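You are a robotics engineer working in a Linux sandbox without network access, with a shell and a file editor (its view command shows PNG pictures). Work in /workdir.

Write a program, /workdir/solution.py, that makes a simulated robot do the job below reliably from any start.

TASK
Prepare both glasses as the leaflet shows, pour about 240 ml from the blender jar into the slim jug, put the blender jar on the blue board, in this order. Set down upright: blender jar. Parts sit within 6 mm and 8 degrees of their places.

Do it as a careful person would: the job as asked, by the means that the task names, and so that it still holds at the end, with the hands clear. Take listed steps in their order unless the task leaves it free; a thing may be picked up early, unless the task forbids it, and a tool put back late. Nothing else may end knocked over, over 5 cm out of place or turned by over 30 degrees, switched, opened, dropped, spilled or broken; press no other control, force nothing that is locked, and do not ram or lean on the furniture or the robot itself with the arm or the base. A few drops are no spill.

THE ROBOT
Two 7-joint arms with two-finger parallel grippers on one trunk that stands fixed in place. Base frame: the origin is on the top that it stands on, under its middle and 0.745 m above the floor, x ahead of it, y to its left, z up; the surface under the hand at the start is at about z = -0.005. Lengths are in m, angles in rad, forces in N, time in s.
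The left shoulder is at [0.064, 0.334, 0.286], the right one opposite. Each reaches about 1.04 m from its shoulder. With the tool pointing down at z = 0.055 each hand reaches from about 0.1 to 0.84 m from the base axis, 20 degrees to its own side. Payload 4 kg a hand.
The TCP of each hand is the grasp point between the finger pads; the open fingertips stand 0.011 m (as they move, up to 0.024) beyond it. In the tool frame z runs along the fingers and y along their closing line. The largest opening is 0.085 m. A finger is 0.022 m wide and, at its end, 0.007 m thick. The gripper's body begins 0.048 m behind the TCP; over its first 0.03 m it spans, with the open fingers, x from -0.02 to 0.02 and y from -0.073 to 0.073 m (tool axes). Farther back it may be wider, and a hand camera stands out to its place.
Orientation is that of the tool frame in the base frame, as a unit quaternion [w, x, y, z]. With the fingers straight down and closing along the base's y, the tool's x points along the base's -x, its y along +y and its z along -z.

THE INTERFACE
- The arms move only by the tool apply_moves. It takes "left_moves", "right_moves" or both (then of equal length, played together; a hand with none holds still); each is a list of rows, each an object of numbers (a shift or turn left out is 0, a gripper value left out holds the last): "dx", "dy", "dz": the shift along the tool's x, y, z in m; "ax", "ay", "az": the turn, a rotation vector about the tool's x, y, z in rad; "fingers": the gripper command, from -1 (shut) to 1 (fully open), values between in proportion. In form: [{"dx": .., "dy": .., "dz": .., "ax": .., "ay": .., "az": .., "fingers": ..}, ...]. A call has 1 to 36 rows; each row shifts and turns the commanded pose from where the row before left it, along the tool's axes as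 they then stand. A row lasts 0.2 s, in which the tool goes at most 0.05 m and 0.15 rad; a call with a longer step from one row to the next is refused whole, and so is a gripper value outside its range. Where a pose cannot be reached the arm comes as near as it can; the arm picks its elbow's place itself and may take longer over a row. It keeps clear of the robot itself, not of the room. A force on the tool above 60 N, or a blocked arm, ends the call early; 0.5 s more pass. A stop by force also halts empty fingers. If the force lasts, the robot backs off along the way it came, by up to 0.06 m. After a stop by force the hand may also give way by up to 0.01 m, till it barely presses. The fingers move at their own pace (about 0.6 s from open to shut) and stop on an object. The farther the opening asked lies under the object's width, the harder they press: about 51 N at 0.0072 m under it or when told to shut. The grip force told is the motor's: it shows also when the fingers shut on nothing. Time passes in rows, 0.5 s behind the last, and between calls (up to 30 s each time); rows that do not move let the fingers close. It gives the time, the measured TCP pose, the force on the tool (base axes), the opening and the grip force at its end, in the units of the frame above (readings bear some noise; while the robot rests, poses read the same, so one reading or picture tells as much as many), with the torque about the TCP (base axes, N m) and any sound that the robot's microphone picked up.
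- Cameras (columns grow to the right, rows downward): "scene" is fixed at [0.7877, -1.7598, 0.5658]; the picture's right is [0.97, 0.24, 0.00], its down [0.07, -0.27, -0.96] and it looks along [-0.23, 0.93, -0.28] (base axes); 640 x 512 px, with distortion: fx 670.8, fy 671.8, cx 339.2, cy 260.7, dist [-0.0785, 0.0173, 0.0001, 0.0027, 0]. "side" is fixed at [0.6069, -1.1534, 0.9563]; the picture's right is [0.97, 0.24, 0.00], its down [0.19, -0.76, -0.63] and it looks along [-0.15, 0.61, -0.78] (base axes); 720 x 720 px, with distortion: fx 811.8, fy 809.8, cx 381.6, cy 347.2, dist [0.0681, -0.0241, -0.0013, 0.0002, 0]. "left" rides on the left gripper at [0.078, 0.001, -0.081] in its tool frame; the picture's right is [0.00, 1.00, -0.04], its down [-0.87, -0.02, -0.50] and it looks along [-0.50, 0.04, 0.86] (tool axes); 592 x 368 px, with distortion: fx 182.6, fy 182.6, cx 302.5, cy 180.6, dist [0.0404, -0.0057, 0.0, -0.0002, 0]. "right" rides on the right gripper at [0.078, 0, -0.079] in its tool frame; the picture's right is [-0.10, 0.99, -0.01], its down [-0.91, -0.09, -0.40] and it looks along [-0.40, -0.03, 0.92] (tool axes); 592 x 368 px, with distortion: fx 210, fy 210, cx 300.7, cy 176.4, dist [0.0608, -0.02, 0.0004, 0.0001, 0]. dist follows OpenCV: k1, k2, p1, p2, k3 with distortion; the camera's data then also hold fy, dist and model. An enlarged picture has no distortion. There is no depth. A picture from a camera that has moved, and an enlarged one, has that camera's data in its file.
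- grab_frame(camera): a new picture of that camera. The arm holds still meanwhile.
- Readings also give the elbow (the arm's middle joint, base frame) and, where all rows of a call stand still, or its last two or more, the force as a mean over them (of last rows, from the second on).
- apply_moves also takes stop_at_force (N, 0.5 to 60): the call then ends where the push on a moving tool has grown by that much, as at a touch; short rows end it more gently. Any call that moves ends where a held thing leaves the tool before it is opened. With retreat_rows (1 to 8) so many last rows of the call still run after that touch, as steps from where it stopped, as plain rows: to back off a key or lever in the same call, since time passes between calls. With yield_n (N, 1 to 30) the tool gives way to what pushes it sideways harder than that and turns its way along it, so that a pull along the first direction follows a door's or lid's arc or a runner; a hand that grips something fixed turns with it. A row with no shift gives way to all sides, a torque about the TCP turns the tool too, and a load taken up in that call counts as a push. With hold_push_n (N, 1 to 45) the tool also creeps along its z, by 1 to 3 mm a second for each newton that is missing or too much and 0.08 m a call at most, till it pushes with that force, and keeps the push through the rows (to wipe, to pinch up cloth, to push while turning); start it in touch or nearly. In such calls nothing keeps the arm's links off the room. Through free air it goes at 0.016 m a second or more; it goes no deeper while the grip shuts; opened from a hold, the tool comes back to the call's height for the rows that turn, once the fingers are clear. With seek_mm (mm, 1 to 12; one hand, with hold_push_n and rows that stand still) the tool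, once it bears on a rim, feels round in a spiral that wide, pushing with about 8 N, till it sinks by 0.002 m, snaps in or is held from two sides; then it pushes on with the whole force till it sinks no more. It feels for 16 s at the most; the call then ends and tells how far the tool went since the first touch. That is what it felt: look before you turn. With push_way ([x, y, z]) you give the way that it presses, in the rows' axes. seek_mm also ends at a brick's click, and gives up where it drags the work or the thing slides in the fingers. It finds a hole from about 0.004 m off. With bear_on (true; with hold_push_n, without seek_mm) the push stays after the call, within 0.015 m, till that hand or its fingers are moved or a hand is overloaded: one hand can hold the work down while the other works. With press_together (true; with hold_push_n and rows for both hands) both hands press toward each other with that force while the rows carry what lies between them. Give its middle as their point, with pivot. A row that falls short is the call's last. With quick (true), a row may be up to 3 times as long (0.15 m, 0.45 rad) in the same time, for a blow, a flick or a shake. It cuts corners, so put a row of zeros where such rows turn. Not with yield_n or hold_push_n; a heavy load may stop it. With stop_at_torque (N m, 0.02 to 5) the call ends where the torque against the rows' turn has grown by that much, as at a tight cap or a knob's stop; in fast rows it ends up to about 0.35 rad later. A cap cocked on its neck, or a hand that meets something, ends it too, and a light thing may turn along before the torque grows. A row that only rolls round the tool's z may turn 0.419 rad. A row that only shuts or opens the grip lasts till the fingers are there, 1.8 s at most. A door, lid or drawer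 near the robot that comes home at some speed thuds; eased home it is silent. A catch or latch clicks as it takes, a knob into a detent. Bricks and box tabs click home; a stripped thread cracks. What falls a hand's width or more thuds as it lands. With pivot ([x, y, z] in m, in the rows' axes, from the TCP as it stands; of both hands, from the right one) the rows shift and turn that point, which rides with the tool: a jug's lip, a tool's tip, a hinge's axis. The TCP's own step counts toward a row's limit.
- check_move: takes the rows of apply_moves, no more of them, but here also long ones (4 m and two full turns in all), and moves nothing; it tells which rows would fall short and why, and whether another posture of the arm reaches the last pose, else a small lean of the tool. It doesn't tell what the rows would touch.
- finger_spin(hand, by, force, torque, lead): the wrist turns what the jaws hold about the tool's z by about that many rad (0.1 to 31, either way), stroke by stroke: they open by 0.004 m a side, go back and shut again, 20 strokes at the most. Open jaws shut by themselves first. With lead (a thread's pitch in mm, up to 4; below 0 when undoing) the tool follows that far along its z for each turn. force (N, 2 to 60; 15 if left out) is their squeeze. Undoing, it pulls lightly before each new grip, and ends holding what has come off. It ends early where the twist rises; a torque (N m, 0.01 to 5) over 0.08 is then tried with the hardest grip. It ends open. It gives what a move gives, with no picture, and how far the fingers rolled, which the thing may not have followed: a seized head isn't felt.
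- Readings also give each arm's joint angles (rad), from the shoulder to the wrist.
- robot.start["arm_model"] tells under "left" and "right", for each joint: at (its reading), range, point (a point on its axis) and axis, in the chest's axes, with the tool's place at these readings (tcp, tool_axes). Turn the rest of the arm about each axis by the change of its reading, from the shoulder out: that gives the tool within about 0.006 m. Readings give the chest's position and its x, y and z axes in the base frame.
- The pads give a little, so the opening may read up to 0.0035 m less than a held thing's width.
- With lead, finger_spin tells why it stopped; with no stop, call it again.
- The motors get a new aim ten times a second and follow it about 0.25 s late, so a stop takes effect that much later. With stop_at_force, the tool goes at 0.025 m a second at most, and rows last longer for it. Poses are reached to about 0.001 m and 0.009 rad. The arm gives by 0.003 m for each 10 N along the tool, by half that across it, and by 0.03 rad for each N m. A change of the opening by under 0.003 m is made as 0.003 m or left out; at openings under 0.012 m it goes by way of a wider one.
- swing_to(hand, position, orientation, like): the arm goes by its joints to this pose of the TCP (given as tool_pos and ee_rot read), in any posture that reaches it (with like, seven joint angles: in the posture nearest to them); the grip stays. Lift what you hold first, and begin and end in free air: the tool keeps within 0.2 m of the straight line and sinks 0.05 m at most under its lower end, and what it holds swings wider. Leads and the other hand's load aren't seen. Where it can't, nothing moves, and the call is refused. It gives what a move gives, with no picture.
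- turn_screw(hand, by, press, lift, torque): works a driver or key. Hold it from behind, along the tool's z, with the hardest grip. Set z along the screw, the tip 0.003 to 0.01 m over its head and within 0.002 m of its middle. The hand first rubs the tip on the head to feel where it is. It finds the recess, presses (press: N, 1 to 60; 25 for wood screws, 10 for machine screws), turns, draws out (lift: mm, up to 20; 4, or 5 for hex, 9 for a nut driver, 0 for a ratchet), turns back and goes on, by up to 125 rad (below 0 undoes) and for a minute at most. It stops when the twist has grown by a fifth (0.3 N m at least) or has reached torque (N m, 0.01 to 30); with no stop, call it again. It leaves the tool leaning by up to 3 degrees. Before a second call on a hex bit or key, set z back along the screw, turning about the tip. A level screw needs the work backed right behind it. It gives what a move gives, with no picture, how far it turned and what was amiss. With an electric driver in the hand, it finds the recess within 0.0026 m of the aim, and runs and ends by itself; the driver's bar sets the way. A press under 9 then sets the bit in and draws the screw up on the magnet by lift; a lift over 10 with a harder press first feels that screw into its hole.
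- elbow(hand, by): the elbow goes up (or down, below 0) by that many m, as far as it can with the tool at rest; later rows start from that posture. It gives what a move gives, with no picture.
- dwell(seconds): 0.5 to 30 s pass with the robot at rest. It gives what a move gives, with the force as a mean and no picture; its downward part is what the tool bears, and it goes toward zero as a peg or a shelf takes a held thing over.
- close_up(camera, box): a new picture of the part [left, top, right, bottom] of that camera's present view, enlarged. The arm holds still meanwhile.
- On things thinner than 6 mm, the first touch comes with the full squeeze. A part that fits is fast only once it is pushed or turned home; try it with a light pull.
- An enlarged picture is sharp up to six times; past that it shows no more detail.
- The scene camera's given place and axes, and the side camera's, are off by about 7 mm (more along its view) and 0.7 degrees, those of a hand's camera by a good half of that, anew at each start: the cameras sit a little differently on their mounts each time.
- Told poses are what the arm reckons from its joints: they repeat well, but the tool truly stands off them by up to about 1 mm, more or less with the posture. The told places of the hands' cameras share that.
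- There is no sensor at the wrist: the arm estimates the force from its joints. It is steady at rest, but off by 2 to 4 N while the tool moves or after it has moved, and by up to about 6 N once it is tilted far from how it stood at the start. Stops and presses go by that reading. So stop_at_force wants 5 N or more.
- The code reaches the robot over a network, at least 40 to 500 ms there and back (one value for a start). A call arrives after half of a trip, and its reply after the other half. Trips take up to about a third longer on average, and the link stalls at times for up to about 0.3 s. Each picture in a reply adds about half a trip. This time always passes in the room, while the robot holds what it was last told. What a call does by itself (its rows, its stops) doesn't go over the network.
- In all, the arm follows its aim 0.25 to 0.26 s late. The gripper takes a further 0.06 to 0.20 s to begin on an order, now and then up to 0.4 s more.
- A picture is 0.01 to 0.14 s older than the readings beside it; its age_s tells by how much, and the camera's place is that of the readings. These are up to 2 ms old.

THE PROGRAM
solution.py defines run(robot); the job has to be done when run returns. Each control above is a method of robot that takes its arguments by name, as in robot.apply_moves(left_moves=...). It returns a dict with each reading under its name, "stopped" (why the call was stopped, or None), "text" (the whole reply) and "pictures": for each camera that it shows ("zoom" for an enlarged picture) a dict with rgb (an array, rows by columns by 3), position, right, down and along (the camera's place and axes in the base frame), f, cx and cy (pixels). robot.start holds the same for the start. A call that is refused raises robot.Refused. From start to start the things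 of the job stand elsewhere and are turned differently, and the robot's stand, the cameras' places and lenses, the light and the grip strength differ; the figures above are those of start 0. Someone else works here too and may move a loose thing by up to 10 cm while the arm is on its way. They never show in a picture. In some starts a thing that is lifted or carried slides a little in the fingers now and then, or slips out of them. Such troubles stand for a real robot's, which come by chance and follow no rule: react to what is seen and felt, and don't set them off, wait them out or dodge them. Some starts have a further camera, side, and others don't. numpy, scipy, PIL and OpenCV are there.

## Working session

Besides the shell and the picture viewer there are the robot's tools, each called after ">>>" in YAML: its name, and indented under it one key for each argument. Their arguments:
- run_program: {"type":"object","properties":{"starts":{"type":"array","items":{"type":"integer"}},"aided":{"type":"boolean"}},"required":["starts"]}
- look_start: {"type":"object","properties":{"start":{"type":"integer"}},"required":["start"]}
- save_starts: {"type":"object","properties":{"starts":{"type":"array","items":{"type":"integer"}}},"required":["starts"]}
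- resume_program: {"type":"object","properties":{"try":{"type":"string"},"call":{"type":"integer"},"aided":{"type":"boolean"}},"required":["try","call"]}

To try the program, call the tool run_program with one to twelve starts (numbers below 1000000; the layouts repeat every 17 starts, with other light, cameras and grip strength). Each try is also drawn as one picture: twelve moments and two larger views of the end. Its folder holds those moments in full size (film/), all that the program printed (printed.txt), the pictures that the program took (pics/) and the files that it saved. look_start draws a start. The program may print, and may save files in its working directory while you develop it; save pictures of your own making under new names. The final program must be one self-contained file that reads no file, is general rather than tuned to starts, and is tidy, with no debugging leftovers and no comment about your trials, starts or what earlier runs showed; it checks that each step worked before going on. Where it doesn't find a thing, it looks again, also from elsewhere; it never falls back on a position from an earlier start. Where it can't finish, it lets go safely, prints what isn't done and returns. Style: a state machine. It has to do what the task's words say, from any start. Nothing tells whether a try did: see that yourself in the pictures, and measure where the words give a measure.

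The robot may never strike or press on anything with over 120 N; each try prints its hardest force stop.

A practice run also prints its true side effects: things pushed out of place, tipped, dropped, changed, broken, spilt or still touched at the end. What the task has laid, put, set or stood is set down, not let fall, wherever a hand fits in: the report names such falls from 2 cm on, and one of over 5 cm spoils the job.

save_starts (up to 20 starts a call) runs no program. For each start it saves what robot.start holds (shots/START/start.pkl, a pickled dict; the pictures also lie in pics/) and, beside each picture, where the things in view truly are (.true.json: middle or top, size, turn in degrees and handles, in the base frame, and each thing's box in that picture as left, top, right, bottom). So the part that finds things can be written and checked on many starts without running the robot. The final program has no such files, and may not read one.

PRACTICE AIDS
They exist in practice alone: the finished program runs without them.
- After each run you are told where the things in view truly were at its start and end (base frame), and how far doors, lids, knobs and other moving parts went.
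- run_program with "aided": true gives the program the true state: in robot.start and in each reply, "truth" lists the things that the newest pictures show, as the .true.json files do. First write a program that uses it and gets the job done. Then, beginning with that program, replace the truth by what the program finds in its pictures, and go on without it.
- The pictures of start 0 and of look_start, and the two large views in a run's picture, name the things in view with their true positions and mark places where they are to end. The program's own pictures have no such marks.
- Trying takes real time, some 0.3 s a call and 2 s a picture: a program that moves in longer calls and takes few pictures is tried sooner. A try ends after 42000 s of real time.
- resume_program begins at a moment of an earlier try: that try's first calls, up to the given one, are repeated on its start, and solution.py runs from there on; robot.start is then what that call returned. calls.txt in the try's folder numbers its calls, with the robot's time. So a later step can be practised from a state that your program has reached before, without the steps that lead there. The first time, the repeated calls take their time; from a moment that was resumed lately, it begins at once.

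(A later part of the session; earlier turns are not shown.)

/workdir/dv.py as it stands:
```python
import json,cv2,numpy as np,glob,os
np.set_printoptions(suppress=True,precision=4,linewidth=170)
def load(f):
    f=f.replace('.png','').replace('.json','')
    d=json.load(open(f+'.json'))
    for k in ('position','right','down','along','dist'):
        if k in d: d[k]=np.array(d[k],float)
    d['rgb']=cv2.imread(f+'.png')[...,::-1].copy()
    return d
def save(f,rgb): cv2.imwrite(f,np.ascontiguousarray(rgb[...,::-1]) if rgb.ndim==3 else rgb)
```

View /workdir/tmp/a.png

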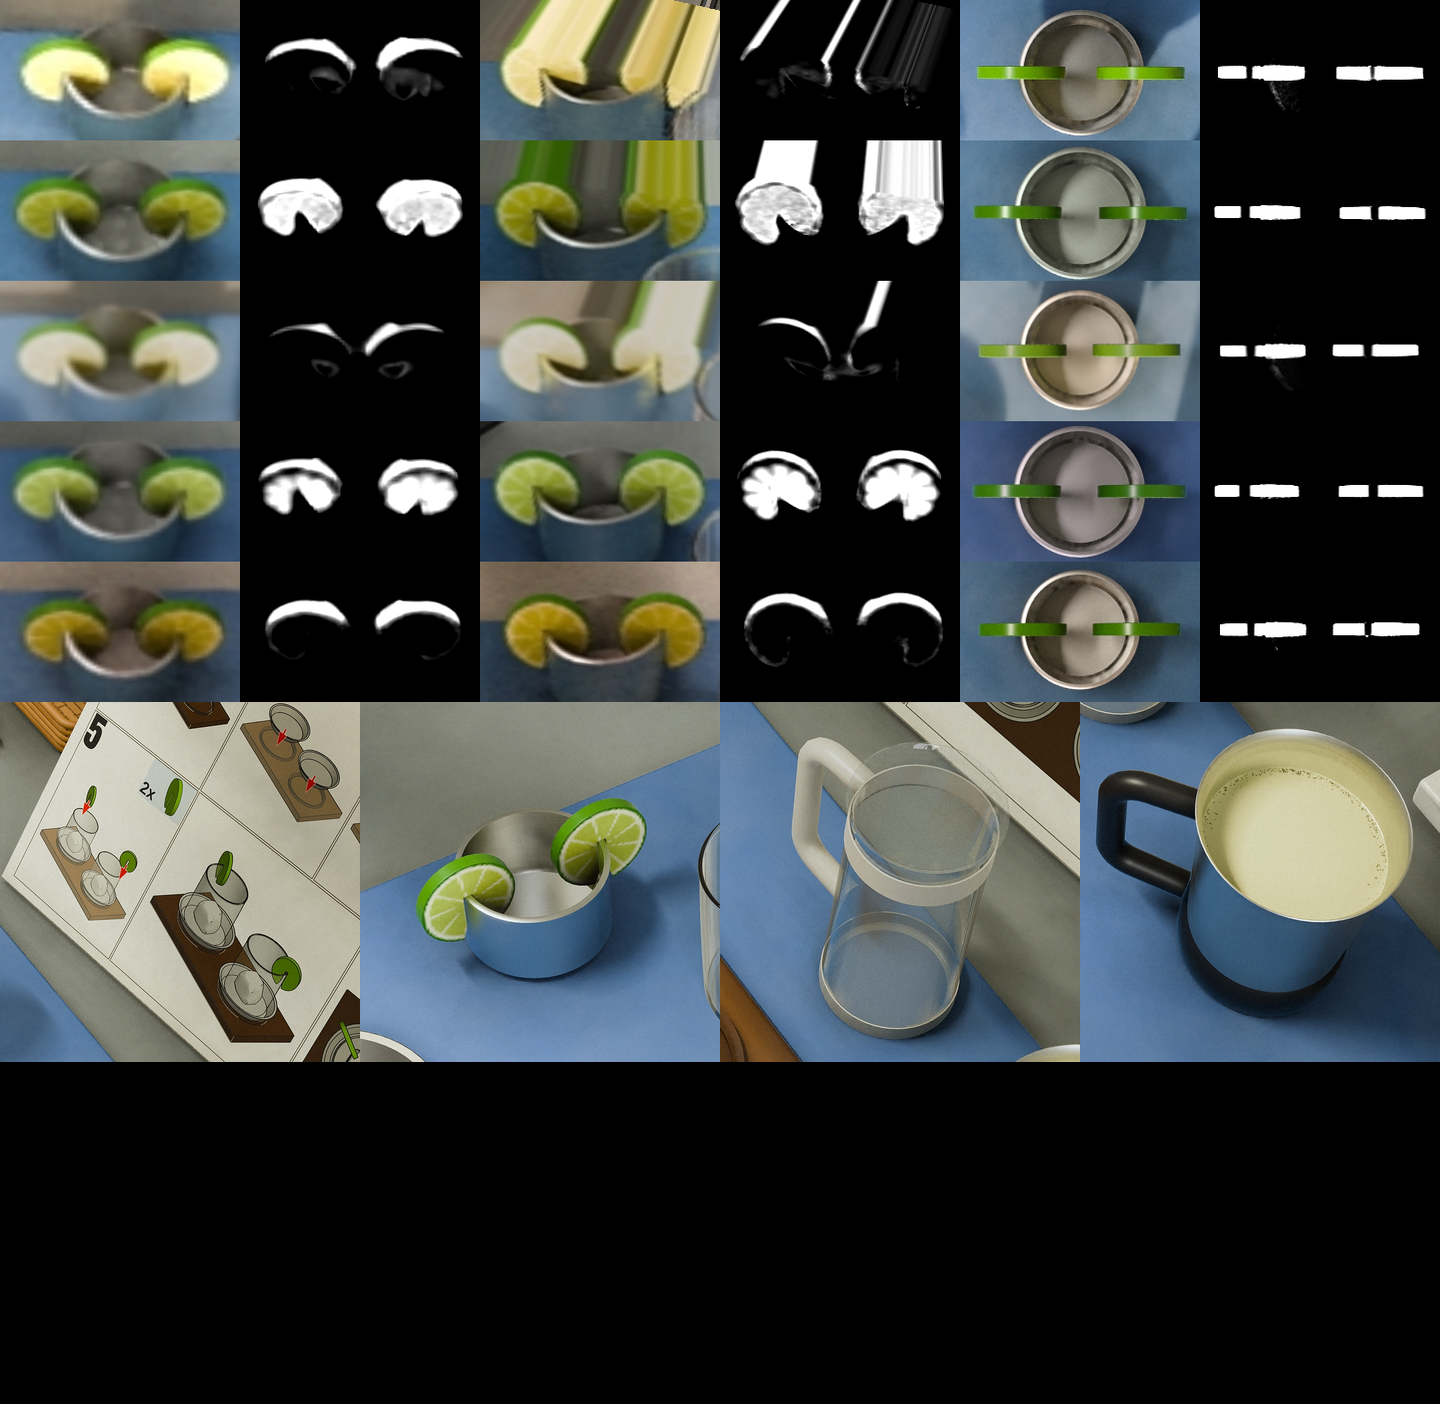

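```bash
cd /workdir && ls && cat src/a_geom.py src/b_arm.py
```

```text
base.py
dv.py
e_pour.py
g1.py
lab.py
leaf0.py
mont.py
pics
runs
shots
solution.py
src
start0
strip.py
t1.py
t2.py
tab.py
tab.txt
tab2.py
tmp
"""Prepare two glasses as the leaflet shows, pour 240 ml into the slim jug, park the blender jar.

The right arm does the job and finds everything with its own camera. The work is a state
machine (class Job): each state does one step, checks it and names the state that follows.
Lengths are in m and angles in rad; heights of things are taken from the board's top.
"""
from collections import namedtuple
from itertools import combinations, product

import cv2
import numpy as np
from scipy.optimize import brentq, least_squares
from scipy.spatial.transform import Rotation

rad = np.radians
UP = np.array([0.0, 0.0, 1.0])
FINGERS_DOWN = np.diag([-1.0, 1.0, -1.0])
Pose = namedtuple("Pose", "p R")
Match = namedtuple("Match", "pose score")
STILL = Pose(np.zeros(3), np.eye(3))


class Trouble(Exception):
    """A step did not go as it should."""


# ---------------------------------------------------------------- geometry

def wrap(angle, period=2 * np.pi):
    return (angle + period / 2) % period - period / 2


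def unit(v):
    return v / np.linalg.norm(v, axis=-1, keepdims=True)


def toward(angle):
    """The level unit vector(s) with this bearing."""
    return np.stack([np.cos(angle), np.sin(angle), np.zeros_like(angle, float)], axis=-1)


def bearing(v):
    return np.arctan2(v[..., 1], v[..., 0])


def apart(a, b):
    """The distance seen from above."""
    return np.linalg.norm((a - b)[..., :2], axis=-1)


def at_height(p, z):
    return np.array([p[0], p[1], z])


def turn(vector):
    return Rotation.from_rotvec(vector).as_matrix()


def turn_vector(R):
    return Rotation.from_matrix(R).as_rotvec()


def yawed(angle):
    return turn([0, 0, angle])


def pitched(angle):
    return turn([0, angle, 0])


def shifted(pose, by):
    return Pose(pose.p + by, pose.R)


def backed(pose, by):
    """The pose drawn back along the fingers."""
    return shifted(pose, -by * pose.R[:, 2])


def chain(a, b):
    return Pose(a.p + a.R @ b.p, a.R @ b.R)


def inverse(a):
    return Pose(-a.R.T @ a.p, a.R.T)


def lean_and_heading(R):
    """Split a tool orientation into a lean (a level rotation vector) and a turn about the vertical."""
    axis = np.cross(-UP, R[:, 2])
    lean = axis * np.arctan2(np.linalg.norm(axis), -R[2, 2]) / max(np.linalg.norm(axis), 1e-9)
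    return lean, bearing(-(turn(-lean) @ R)[:, 0])


# ---------------------------------------------------------------- the arm

WIDEST = 0.085


def fingertip(width):
    """How far the fingertips stand beyond the TCP at this opening."""
    return np.sqrt(0.0575 ** 2 - (width / 2 - 0.0057) ** 2) - 0.033


def hand_balls(width):
    """Balls (x, y, z, radius) in the tool frame that cover the fingers, gripper, camera and wrist."""
    end, half = fingertip(width), width / 2
    balls = [(0, 0, -0.1, 0.04), (0, 0, -0.13, 0.042), (0.085, 0, -0.092, 0.022), (0.055, 0, -0.11, 0.015),
             (-0.045, 0, -0.105, 0.025), (0.055, 0.025, -0.155, 0.028), (0.055, -0.025, -0.155, 0.028)]
    balls += [(0, 0, -z, 0.05) for z in (0.17, 0.22, 0.27, 0.31)]
    for side in (-1, 1):
        balls += [(x, side * (half + 0.0065), end - z, 0.0065) for x in (-0.005, 0.005) for z in (0.005, 0.017, 0.03)]
        balls += [(0, side * (half + 0.016), end - 0.052, 0.018), (0, side * (half / 2 + 0.038), -0.052, 0.018),
                  (0, side * 0.056, -0.078, 0.019)]
    return np.array(balls)


class Arm:
    """The right arm: absolute poses on top of the robot's relative rows."""

    def __init__(self, robot):
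        self.robot = robot
        model = robot.start["arm_model"]["right"]
        joints = np.array(model["point"])
        self.shoulder = np.array([*joints[0, :2], joints[1, 2]]) + robot.start["chest position"]
        self.upper = np.linalg.norm(joints[3] - joints[1])
        self.fore = np.linalg.norm(joints[5] - joints[3])
        self.hand = np.linalg.norm(model["tcp"] - joints[5])
        self.read(robot.start)
        self.aim = self.pose

    def read(self, reply):
        w, x, y, z = reply["right_ee_rot"]
        self.pose = Pose(np.array(reply["right_tool_pos"]), Rotation.from_quat([x, y, z, w]).as_matrix())
        self.width = reply["right_gripper_width"]
        self.squeeze = reply["right_grip_force"]
        self.force = np.array(reply["right_ft_force"])
        self.elbow = np.array(reply["right_elbow"])

    def wrist(self, pose):
        return pose.p - self.hand * pose.R[:, 2] - self.shoulder

    def ease(self, pose):
        """How far (in rad, roughly) the joints stay from their ends with the elbow up; below 0: out of reach."""
        wrist = self.wrist(pose)
        span = np.linalg.norm(wrist)
        bend = (span ** 2 - self.upper ** 2 - self.fore ** 2) / (2 * self.upper * self.fore)
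        if abs(bend) >= 1:
            return -1.0
        elbow = np.arccos(bend)
        hinge = unit(np.cross(UP, wrist))
        dip = np.arctan2(self.upper * np.sin(elbow), self.fore + self.upper * bend)
        forearm = (np.cos(dip) * wrist + np.sin(dip) * np.cross(hinge, wrist)) / span
        along, across = pose.R[:, 2], -pose.R[:, 1]
        knuckle = unit(np.cross(forearm, along))
        nod = np.arccos(np.clip(forearm @ along, -1, 1))
        twist = np.arccos(np.clip(hinge @ knuckle, -1, 1))
        roll = np.arccos(np.clip(knuckle @ across, -1, 1))
        return min(elbow - 0.3, 2.42 - elbow, nod - 0.35, 1.96 - nod, 1.6 - twist, 2.85 - roll,
                   5 * (np.hypot(*wrist[:2]) - 0.17))

    def home_heading(self, p):
        """The heading at this place that has the last joint in the middle of its range."""
        return bearing(p - self.shoulder) + np.pi

    def way(self, start, goal, step=0.04, swing=0.14):
        """Poses from start to goal, turning the way round that the last joint allows."""
        ends = []
        for pose in (start, goal):
            lean, heading = lean_and_heading(pose.R)
            home = bearing(self.wrist(pose)) + np.pi
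            ends.append((lean, home + wrap(heading - home)))
        (lean0, heading0), (lean1, heading1) = ends
        if abs(wrap(heading1 - heading0)) < 0.3 and apart(start.p, goal.p) < 0.08:
            heading1 = heading0 + wrap(heading1 - heading0)
        angle = abs(heading1 - heading0) + np.linalg.norm(lean1 - lean0)
        count = int(np.ceil(max(np.linalg.norm(goal.p - start.p) / step, angle / swing, 1)))
        return [Pose(start.p + t * (goal.p - start.p),
                     turn(lean0 + t * (lean1 - lean0)) @ yawed(heading0 + t * (heading1 - heading0)) @ FINGERS_DOWN)
                for t in np.arange(1, count + 1) / count]

    def follow(self, poses, width=None, rest=0, **options):
        """One row for each pose. Returns why the robot stopped early, or None."""
        poses = list(poses) + [poses[-1]] * rest
        for first in range(0, len(poses), 36):
            part = [self.aim] + poses[first:first + 36]
            rows = []
            for before, after in zip(part, part[1:]):
                step = chain(inverse(before), after)
                rows.append(dict(zip(("dx", "dy", "dz", "ax", "ay", "az"), map(float, [*step.p, *turn_vector(step.R)]))))
            if width is not None:
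                rows[0]["fingers"] = float(np.clip(2 * width / WIDEST - 1, -1, 1))
            reply = self.robot.apply_moves(right_moves=rows, **options)
            self.read(reply)
            self.aim = part[-1]
            if reply["stopped"]:
                on_line = "row's line" in reply["stopped"]
                self.aim = self.nearest_on(part) if on_line else self.pose
                return reply["stopped"]
            miss = chain(inverse(self.aim), self.pose)
            if np.linalg.norm(miss.p) > 0.012 or np.linalg.norm(turn_vector(miss.R)) > 0.08:
                self.swing(self.pose)
                return "the arm fell short"
        return None

    def nearest_on(self, poses):
        """The pose on this path that is nearest to the measured one."""
        found = []
        for a, b in zip(poses, poses[1:]):
            line = b.p - a.p
            t = np.clip((self.pose.p - a.p) @ line / max(line @ line, 1e-12), 0, 1)
            found.append(Pose(a.p + t * line, a.R @ turn(t * turn_vector(a.R.T @ b.R))))
        return min(found, key=lambda pose: np.linalg.norm(pose.p - self.pose.p))

    def move(self, *goals, width=None, rest=0, step=0.04, swing=0.14):
        """Go through free air by way of these poses."""
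        poses = [self.aim]
        for goal in goals:
            poses += self.way(poses[-1], goal, step, swing)
        stopped = self.follow(poses[1:], width, rest)
        if stopped:
            raise Trouble(stopped)

    def travel(self, goal, height, **options):
        """Rise to this height, cross over and come down on the goal."""
        ends = [shifted(pose, UP * (height - pose.p[2])) for pose in (self.aim, goal) if pose.p[2] < height - 0.002]
        self.move(*ends, goal, **options)

    def feel(self, goal, force, step=0.005):
        """Creep toward the goal till something pushes back. Returns how far short of it that was."""
        stopped = self.follow(self.way(self.aim, goal, step), stop_at_force=force)
        if stopped and "as much as was asked" not in stopped:
            raise Trouble(stopped)
        return np.linalg.norm(goal.p - self.aim.p)

    def jaws(self, width):
        self.follow([self.aim], width)
        return self.width

    def wait(self, seconds):
        self.read(self.robot.dwell(seconds=seconds))

    def raise_elbow(self):
        """Long turns let the elbow wander sideways; put it back on top."""
        if abs((self.elbow - self.shoulder) @ unit(np.cross(UP, self.wrist(self.pose)))) > 0.08:
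            self.swing(self.aim)

    def swing(self, pose):
        """Go by the joints to this pose, with the elbow up."""
        x, y, z, w = map(float, Rotation.from_matrix(pose.R).as_quat())
        reach = float(bearing(self.wrist(pose)))
        roll = float(wrap(lean_and_heading(pose.R)[1] - reach - np.pi))
        reply = self.robot.swing_to(hand="right", position=[float(v) for v in pose.p], orientation=[w, x, y, z],
                                    like=[reach, 0.3, 0.0, 1.5, 0.0, 1.3, roll])
        self.read(reply)
        self.aim = self.pose if reply["stopped"] else pose
```

```bash
cd /workdir && cat src/c_view.py src/d_shapes.py lab.py
```

```text
# ---------------------------------------------------------------- pictures

class View:
    """One picture with its camera. `hidden` are balls (x, y, z, radius) in the camera's frame that block it."""

    def __init__(self, picture, mount=STILL, hidden=()):
        self.rgb = np.ascontiguousarray(picture["rgb"], np.uint8)
        axes = np.column_stack([picture[axis] for axis in ("right", "down", "along")])
        self.told = Pose(np.array(picture["position"], float), axes)
        self.pose = chain(self.told, mount)
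        self.focal = np.array([picture["f"], picture.get("fy", picture["f"])], float)
        self.centre = np.array([picture["cx"], picture["cy"]], float)
        self.dist = np.array(picture.get("dist", np.zeros(5)), float)
        rows, columns = self.rgb.shape[:2]
        rays = self.rays(np.dstack(np.meshgrid(np.arange(2, columns, 4), np.arange(2, rows, 4))))
        clear = np.ones(rays.shape[:2], np.float32)
        for ball in hidden:
            distance = np.linalg.norm(ball[:3])
            clear[rays @ ball[:3] > np.sqrt(distance ** 2 - ball[3] ** 2)] = 0
        self.clear = cv2.resize(clear, (columns, rows))

    def rays(self, pixels):
        """Unit sight lines in the camera's frame."""
        flat = (np.reshape(pixels, (-1, 1, 2)) - self.centre) / self.focal
        flat = cv2.undistortPoints(flat, np.eye(3), self.dist)[:, 0]
        return unit(np.column_stack([flat, np.ones(len(flat))])).reshape(*np.shape(pixels)[:-1], 3)

    def project(self, points):
        local = (points - self.pose.p) @ self.pose.R
        depth = np.maximum(local[..., 2], np.hypot(local[..., 0], local[..., 1]) / 2)
        x, y = local[..., 0] / depth, local[..., 1] / depth
        k1, k2, p1, p2 = self.dist[:4]
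        r2 = x * x + y * y
        gain = 1 + r2 * (k1 + k2 * r2) + 2 * (p1 * y + p2 * x) + 9 * (r2 > 3)
        return np.stack([x * gain + p2 * r2, y * gain + p1 * r2], axis=-1) * self.focal + self.centre

    def sample(self, points, blur=0.0):
        """The colours at a grid of points, and whether each is in sight."""
        at = self.project(points).astype(np.float32)
        rgb = self.rgb.astype(np.float32)
        if blur > 0.5:
            rgb = cv2.GaussianBlur(rgb, (0, 0), blur)
        return (cv2.remap(rgb, at, None, cv2.INTER_LINEAR, borderMode=cv2.BORDER_REPLICATE),
                cv2.remap(self.clear, at, None, cv2.INTER_LINEAR))


def grid(frame, half, step):
    """Points on the frame's xy plane, to `half` either side of its origin; columns run along x."""
    along = np.arange(-round(half / step), round(half / step) + 1) * step
    return frame.p + along[None, :, None] * frame.R[:, 0] + along[:, None, None] * frame.R[:, 1]


def camera_mount(views, board):
    """How the hand camera truly sits against its told place: the fit that makes sight lines to the same spots meet."""
    sift = cv2.SIFT_create(contrastThreshold=0.015, enable_precise_upscale=True)
    step = 0.0015
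    plane = grid(board, 0.6, step)
    spots = []
    for view in views:
        rgb, clear = view.sample(plane)
        keys, looks = sift.detectAndCompute(rgb.astype(np.uint8), cv2.erode(np.uint8(clear > 0.99), np.ones((9, 9))))
        if len(keys) > 10:
            places = plane[0, 0] + cv2.KeyPoint_convert(keys) * step @ board.R.T[:2]
            spots.append((view, unit((places - view.pose.p) @ view.pose.R), looks))
    pairs = []
    for (a, rays_a, looks_a), (b, rays_b, looks_b) in combinations(spots, 2):
        same = [m for m, rival in cv2.BFMatcher().knnMatch(looks_a, looks_b, k=2) if m.distance < 0.8 * rival.distance]
        pairs.append((a.told, b.told, rays_a[[m.queryIdx for m in same]], rays_b[[m.trainIdx for m in same]]))

    def mount(x):
        return Pose(x[:3] * 0.003, turn(x[3:] * 0.006))

    def misses(x):
        found = []
        for a, b, rays_a, rays_b in pairs:
            a, b = chain(a, mount(x)), chain(b, mount(x))
            normal_a, normal_b = np.cross(a.p - b.p, rays_a @ a.R.T), np.cross(a.p - b.p, rays_b @ b.R.T)
            found.append(np.sum(normal_a * (rays_b @ b.R.T), 1) / np.sqrt(np.sum(normal_a ** 2 + normal_b ** 2, 1)))
        return np.concatenate(found) / 0.0015

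    x = np.zeros(6)
    for limit in (20, 3):
        good = np.abs(misses(x)) < limit
        x = least_squares(lambda x: np.r_[misses(x)[good], x / 2], x, loss="cauchy").x
    if good.sum() < 40:
        raise Trouble("too little is seen to check the hand camera's mount")
    return mount(x)


def edges(views, frame, half, step):
    """The edges that the views agree on, if they lie in the frame's xy plane.

    Each cell holds a vector at twice the angle of the edge's normal, whatever the contrast or its sign.
    """
    points = grid(frame, half, step)
    total, sight = np.zeros((*points.shape[:2], 2), np.float32), np.zeros(points.shape[:2], np.float32)
    for view in views:
        rgb, clear = view.sample(points, 0.5 * step * view.focal[0] / np.linalg.norm(frame.p - view.pose.p))
        shade = cv2.GaussianBlur(np.log(rgb + 20), (0, 0), 0.6)
        gx, gy = cv2.Scharr(shade, -1, 1, 0) / 32, cv2.Scharr(shade, -1, 0, 1) / 32
        around = cv2.GaussianBlur((gx * gx + gy * gy).mean(2), (0, 0), 2.0)
        clear = cv2.erode(clear, np.ones((5, 5)))
        total += np.dstack([(gx * gx - gy * gy).mean(2), 2 * (gx * gy).mean(2)]) * (clear / (around + 1e-4))[..., None]
        sight += clear
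    return total / np.maximum(sight, max(1, len(views) / 3))[..., None]


def stencil(lines, cells, step):
    """Polylines (complex x + iy) drawn the way `edges` would show them."""
    drawn = np.zeros((2 * cells + 1, 2 * cells + 1), complex)
    for line in lines:
        run = np.r_[0, np.cumsum(np.abs(np.diff(line)))]
        points = np.interp(np.arange(0, run[-1], step / 3), run, line) / step
        spots = np.round(points[1:] + cells * (1 + 1j))
        np.add.at(drawn, (spots.imag.astype(int), spots.real.astype(int)), -np.exp(2j * np.angle(np.diff(points))))
    return np.dstack([drawn.real, drawn.imag]).astype(np.float32)


def scan(shape, views, guess, reach, step, turns=(0.0,), count=1):
    """The poses near the guess, shifted and turned in its xy plane, where the shape's outlines fit best.

    A shape maps the eye's place (in the thing's frame) to its outlines: {height: polylines}.
    """
    eye = (np.mean([view.pose.p for view in views], 0) - guess.p) @ guess.R
    cells = int(max(np.abs(line).max() for lines in shape(eye).values() for line in lines) / step * 1.15) + 2
    span = round(reach / step)
    fields = {z: edges(views, shifted(guess, z * guess.R[:, 2]), (cells + span) * step, step) for z in shape(eye)}
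    scores = []
    for angle in turns:
        drawn = {z: stencil([line * np.exp(1j * angle) for line in lines], cells, step)
                 for z, lines in shape(eye @ yawed(angle)).items()}
        score = sum(cv2.matchTemplate(fields[z], drawn[z], cv2.TM_CCORR) for z in drawn)
        scores.append(cv2.GaussianBlur(score, (0, 0), 0.6) / sum(np.linalg.norm(d, axis=2).sum() for d in drawn.values()))
    scores, places = np.array(scores), grid(guess, span * step, step)
    found = []
    for _ in range(count):
        best, row, column = np.unravel_index(scores.argmax(), scores.shape)
        away, askew = np.linalg.norm(places - places[row, column], axis=2), wrap(np.array(turns) - turns[best])
        crest = np.maximum(scores[:, away < 4 * step] - 0.85 * scores.max(), 1e-12) * (np.abs(askew) < 0.3)[:, None]
        place = np.average(places[away < 4 * step], 0, crest.sum(0))
        found.append(Match(Pose(place, guess.R @ yawed(turns[best] + np.average(askew, 0, crest.sum(1)))), scores.max()))
        scores[:, away < 0.03] = 0
    return found


# ---------------------------------------------------------------- the things

ROUND = np.exp(1j * np.linspace(0, 2 * np.pi, 73))


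def oblong(x, y):
    return np.array([x + 1j * y, -x + 1j * y, -x - 1j * y, x - 1j * y, x + 1j * y])


def bar(inner, outer, half):
    """A handle's top bar from above: two sides and a round end."""
    return np.r_[inner - 1j * half, outer - half - 1j * half * ROUND[:37:4], inner + 1j * half]


def fixed(outlines):
    return lambda eye: outlines


BOARD = fixed({0.0: [oblong(0.35, 0.185)]})
STAND = fixed({0.0115: [oblong(0.122, 0.062), 0.041 * ROUND - 0.062, 0.041 * ROUND + 0.062]})
SAUCER = fixed({0.016: [0.05 * ROUND, 0.0463 * ROUND], 0.004: [0.0393 * ROUND]})
GLASS = fixed({0.078: [0.0358 * ROUND, 0.0346 * ROUND], 0.003: [0.035 * ROUND]})
DISH = fixed({0.011: [0.0695 * ROUND.real + 0.0425j * ROUND.imag]})
JAR = fixed({0.113: [0.045 * ROUND], 0.104: [bar(0.046, 0.08, 0.0063)]})
JUG = fixed({0.135: [0.0335 * ROUND], 0.123: [0.031 * ROUND], 0.118: [bar(0.036, 0.071, 0.006)],
             0.108: [0.0315 * ROUND], 0.003: [0.0322 * ROUND, 0.0265 * ROUND]})

ICE_RIDGES = [np.array(ridge) / 1000 for ridge in (
    (-3.6 + 14.2j, -2.1 + 10.6j, 1.9 + 8.7j, 6.6 + 8.7j), (2.8 + 1.9j, 7.5 + 0.9j, 11.9 - 1.7j, 14.7 - 4.9j),
    (1.9 - 1.3j, 0.6 - 6j, -0.4 - 9.8j, -0.6 - 13.2j), (-10.8 + 7.9j, -4.7 + 7.4j, -1.3 + 5.3j, 2.3j),
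    (5.8 - 7j, 6.6 - 9.8j, 9.4 - 11.5j))]


def ice_cube(eye, half=(0.0179, 0.0165, 0.0148), n=7):
    """A rounded cube's outline as the eye sees it, and the ridges on its top that tell which way round it lies."""
    ways = np.array([way for way in product(np.linspace(-1, 1, 9), repeat=3) if max(map(abs, way)) == 1])
    skin = ways / np.linalg.norm(ways, n, axis=1, keepdims=True) * half
    shadow = (skin + (skin - eye) * skin[:, 2:] / (eye[2] - skin[:, 2:]))[:, :2]
    hull = cv2.convexHull(np.float32(shadow * 1000))[:, 0] @ [0.001, 0.001j]
    return {0.0: [np.r_[hull, hull[0]]], 0.014: ICE_RIDGES}
import glob,pickle,time,sys
for f in sorted(glob.glob('/workdir/src/[a-w]_*.py')): exec(compile(open(f).read(),f,'exec'))
from dv import load,save
def tool(e):
    w,x,y,z=e['rot']; return Pose(np.array(e['pos']),Rotation.from_quat([x,y,z,w]).as_matrix())
def entries(run):
    L=pickle.load(open(run+'/log.pkl','rb')); F=[f for f in sorted(glob.glob(run+'/pics/*.png')) if '/000_' not in f]
    for e,f in zip(L,F): e['file']=f
    return L[:len(F)]
def mkview(e,mount=STILL):
    d=load(e['file']); cam=chain(inverse(Pose(d['position'],np.c_[d['right'],d['down'],d['along']])),tool(e))
    b=hand_balls(e['width']); b=b[b[:,2]>-0.085]
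    return View(d,mount,np.c_[b[:,:3]@cam.R.T+cam.p,b[:,3]+0.004])
def tr(e,name): return sorted([t for t in e['truth'] if name in t['name']],key=lambda t:t['centre'][0])
def board(L):
    b=tr(L[0],'blue board')[0]; return Pose(at_height(b['centre'],b['foot_top_z'][1]),yawed(rad(b['yaw'])))
RUNS=sorted(glob.glob('runs/012_*')+glob.glob('runs/018_*'))
def mounted(run):
    import os
    f='tmp/'+run.split('/')[1]+'.mount'; L=entries(run)
    if not os.path.exists(f): pickle.dump(tuple(camera_mount([mkview(e) for e in L if e['tag']=='survey'][:6],board(L))),open(f,'wb'))
    return L,Pose(*pickle.load(open(f,'rb')))
def sheet(f,ims,cols):
    h=max(i.shape[0] for i in ims); w=max(i.shape[1] for i in ims); W=np.zeros((h*-(-len(ims)//cols),w*cols,3),np.uint8)
    for k,i in enumerate(ims): W[k//cols*h:k//cols*h+i.shape[0],k%cols*w:k%cols*w+i.shape[1]]=np.clip(i if i.ndim==3 else i[...,None],0,255)
    save(f,W)
def tpose(t,z0=None):
    a=rad(t['yaw']); c=np.array(t['centre'])-{'blender jar':0.0205,'slim jug':0.0195}.get(t['name'],0)*toward(a)
    return Pose(c if z0 is None else at_height(c,z0),yawed(a))
def target(e,v,name):
    T=tr(e,name); h,w=v.rgb.shape[:2]
    return min(T,key=lambda t:np.linalg.norm(v.project(np.array(t['centre']))-[w/2,h/2]))
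```

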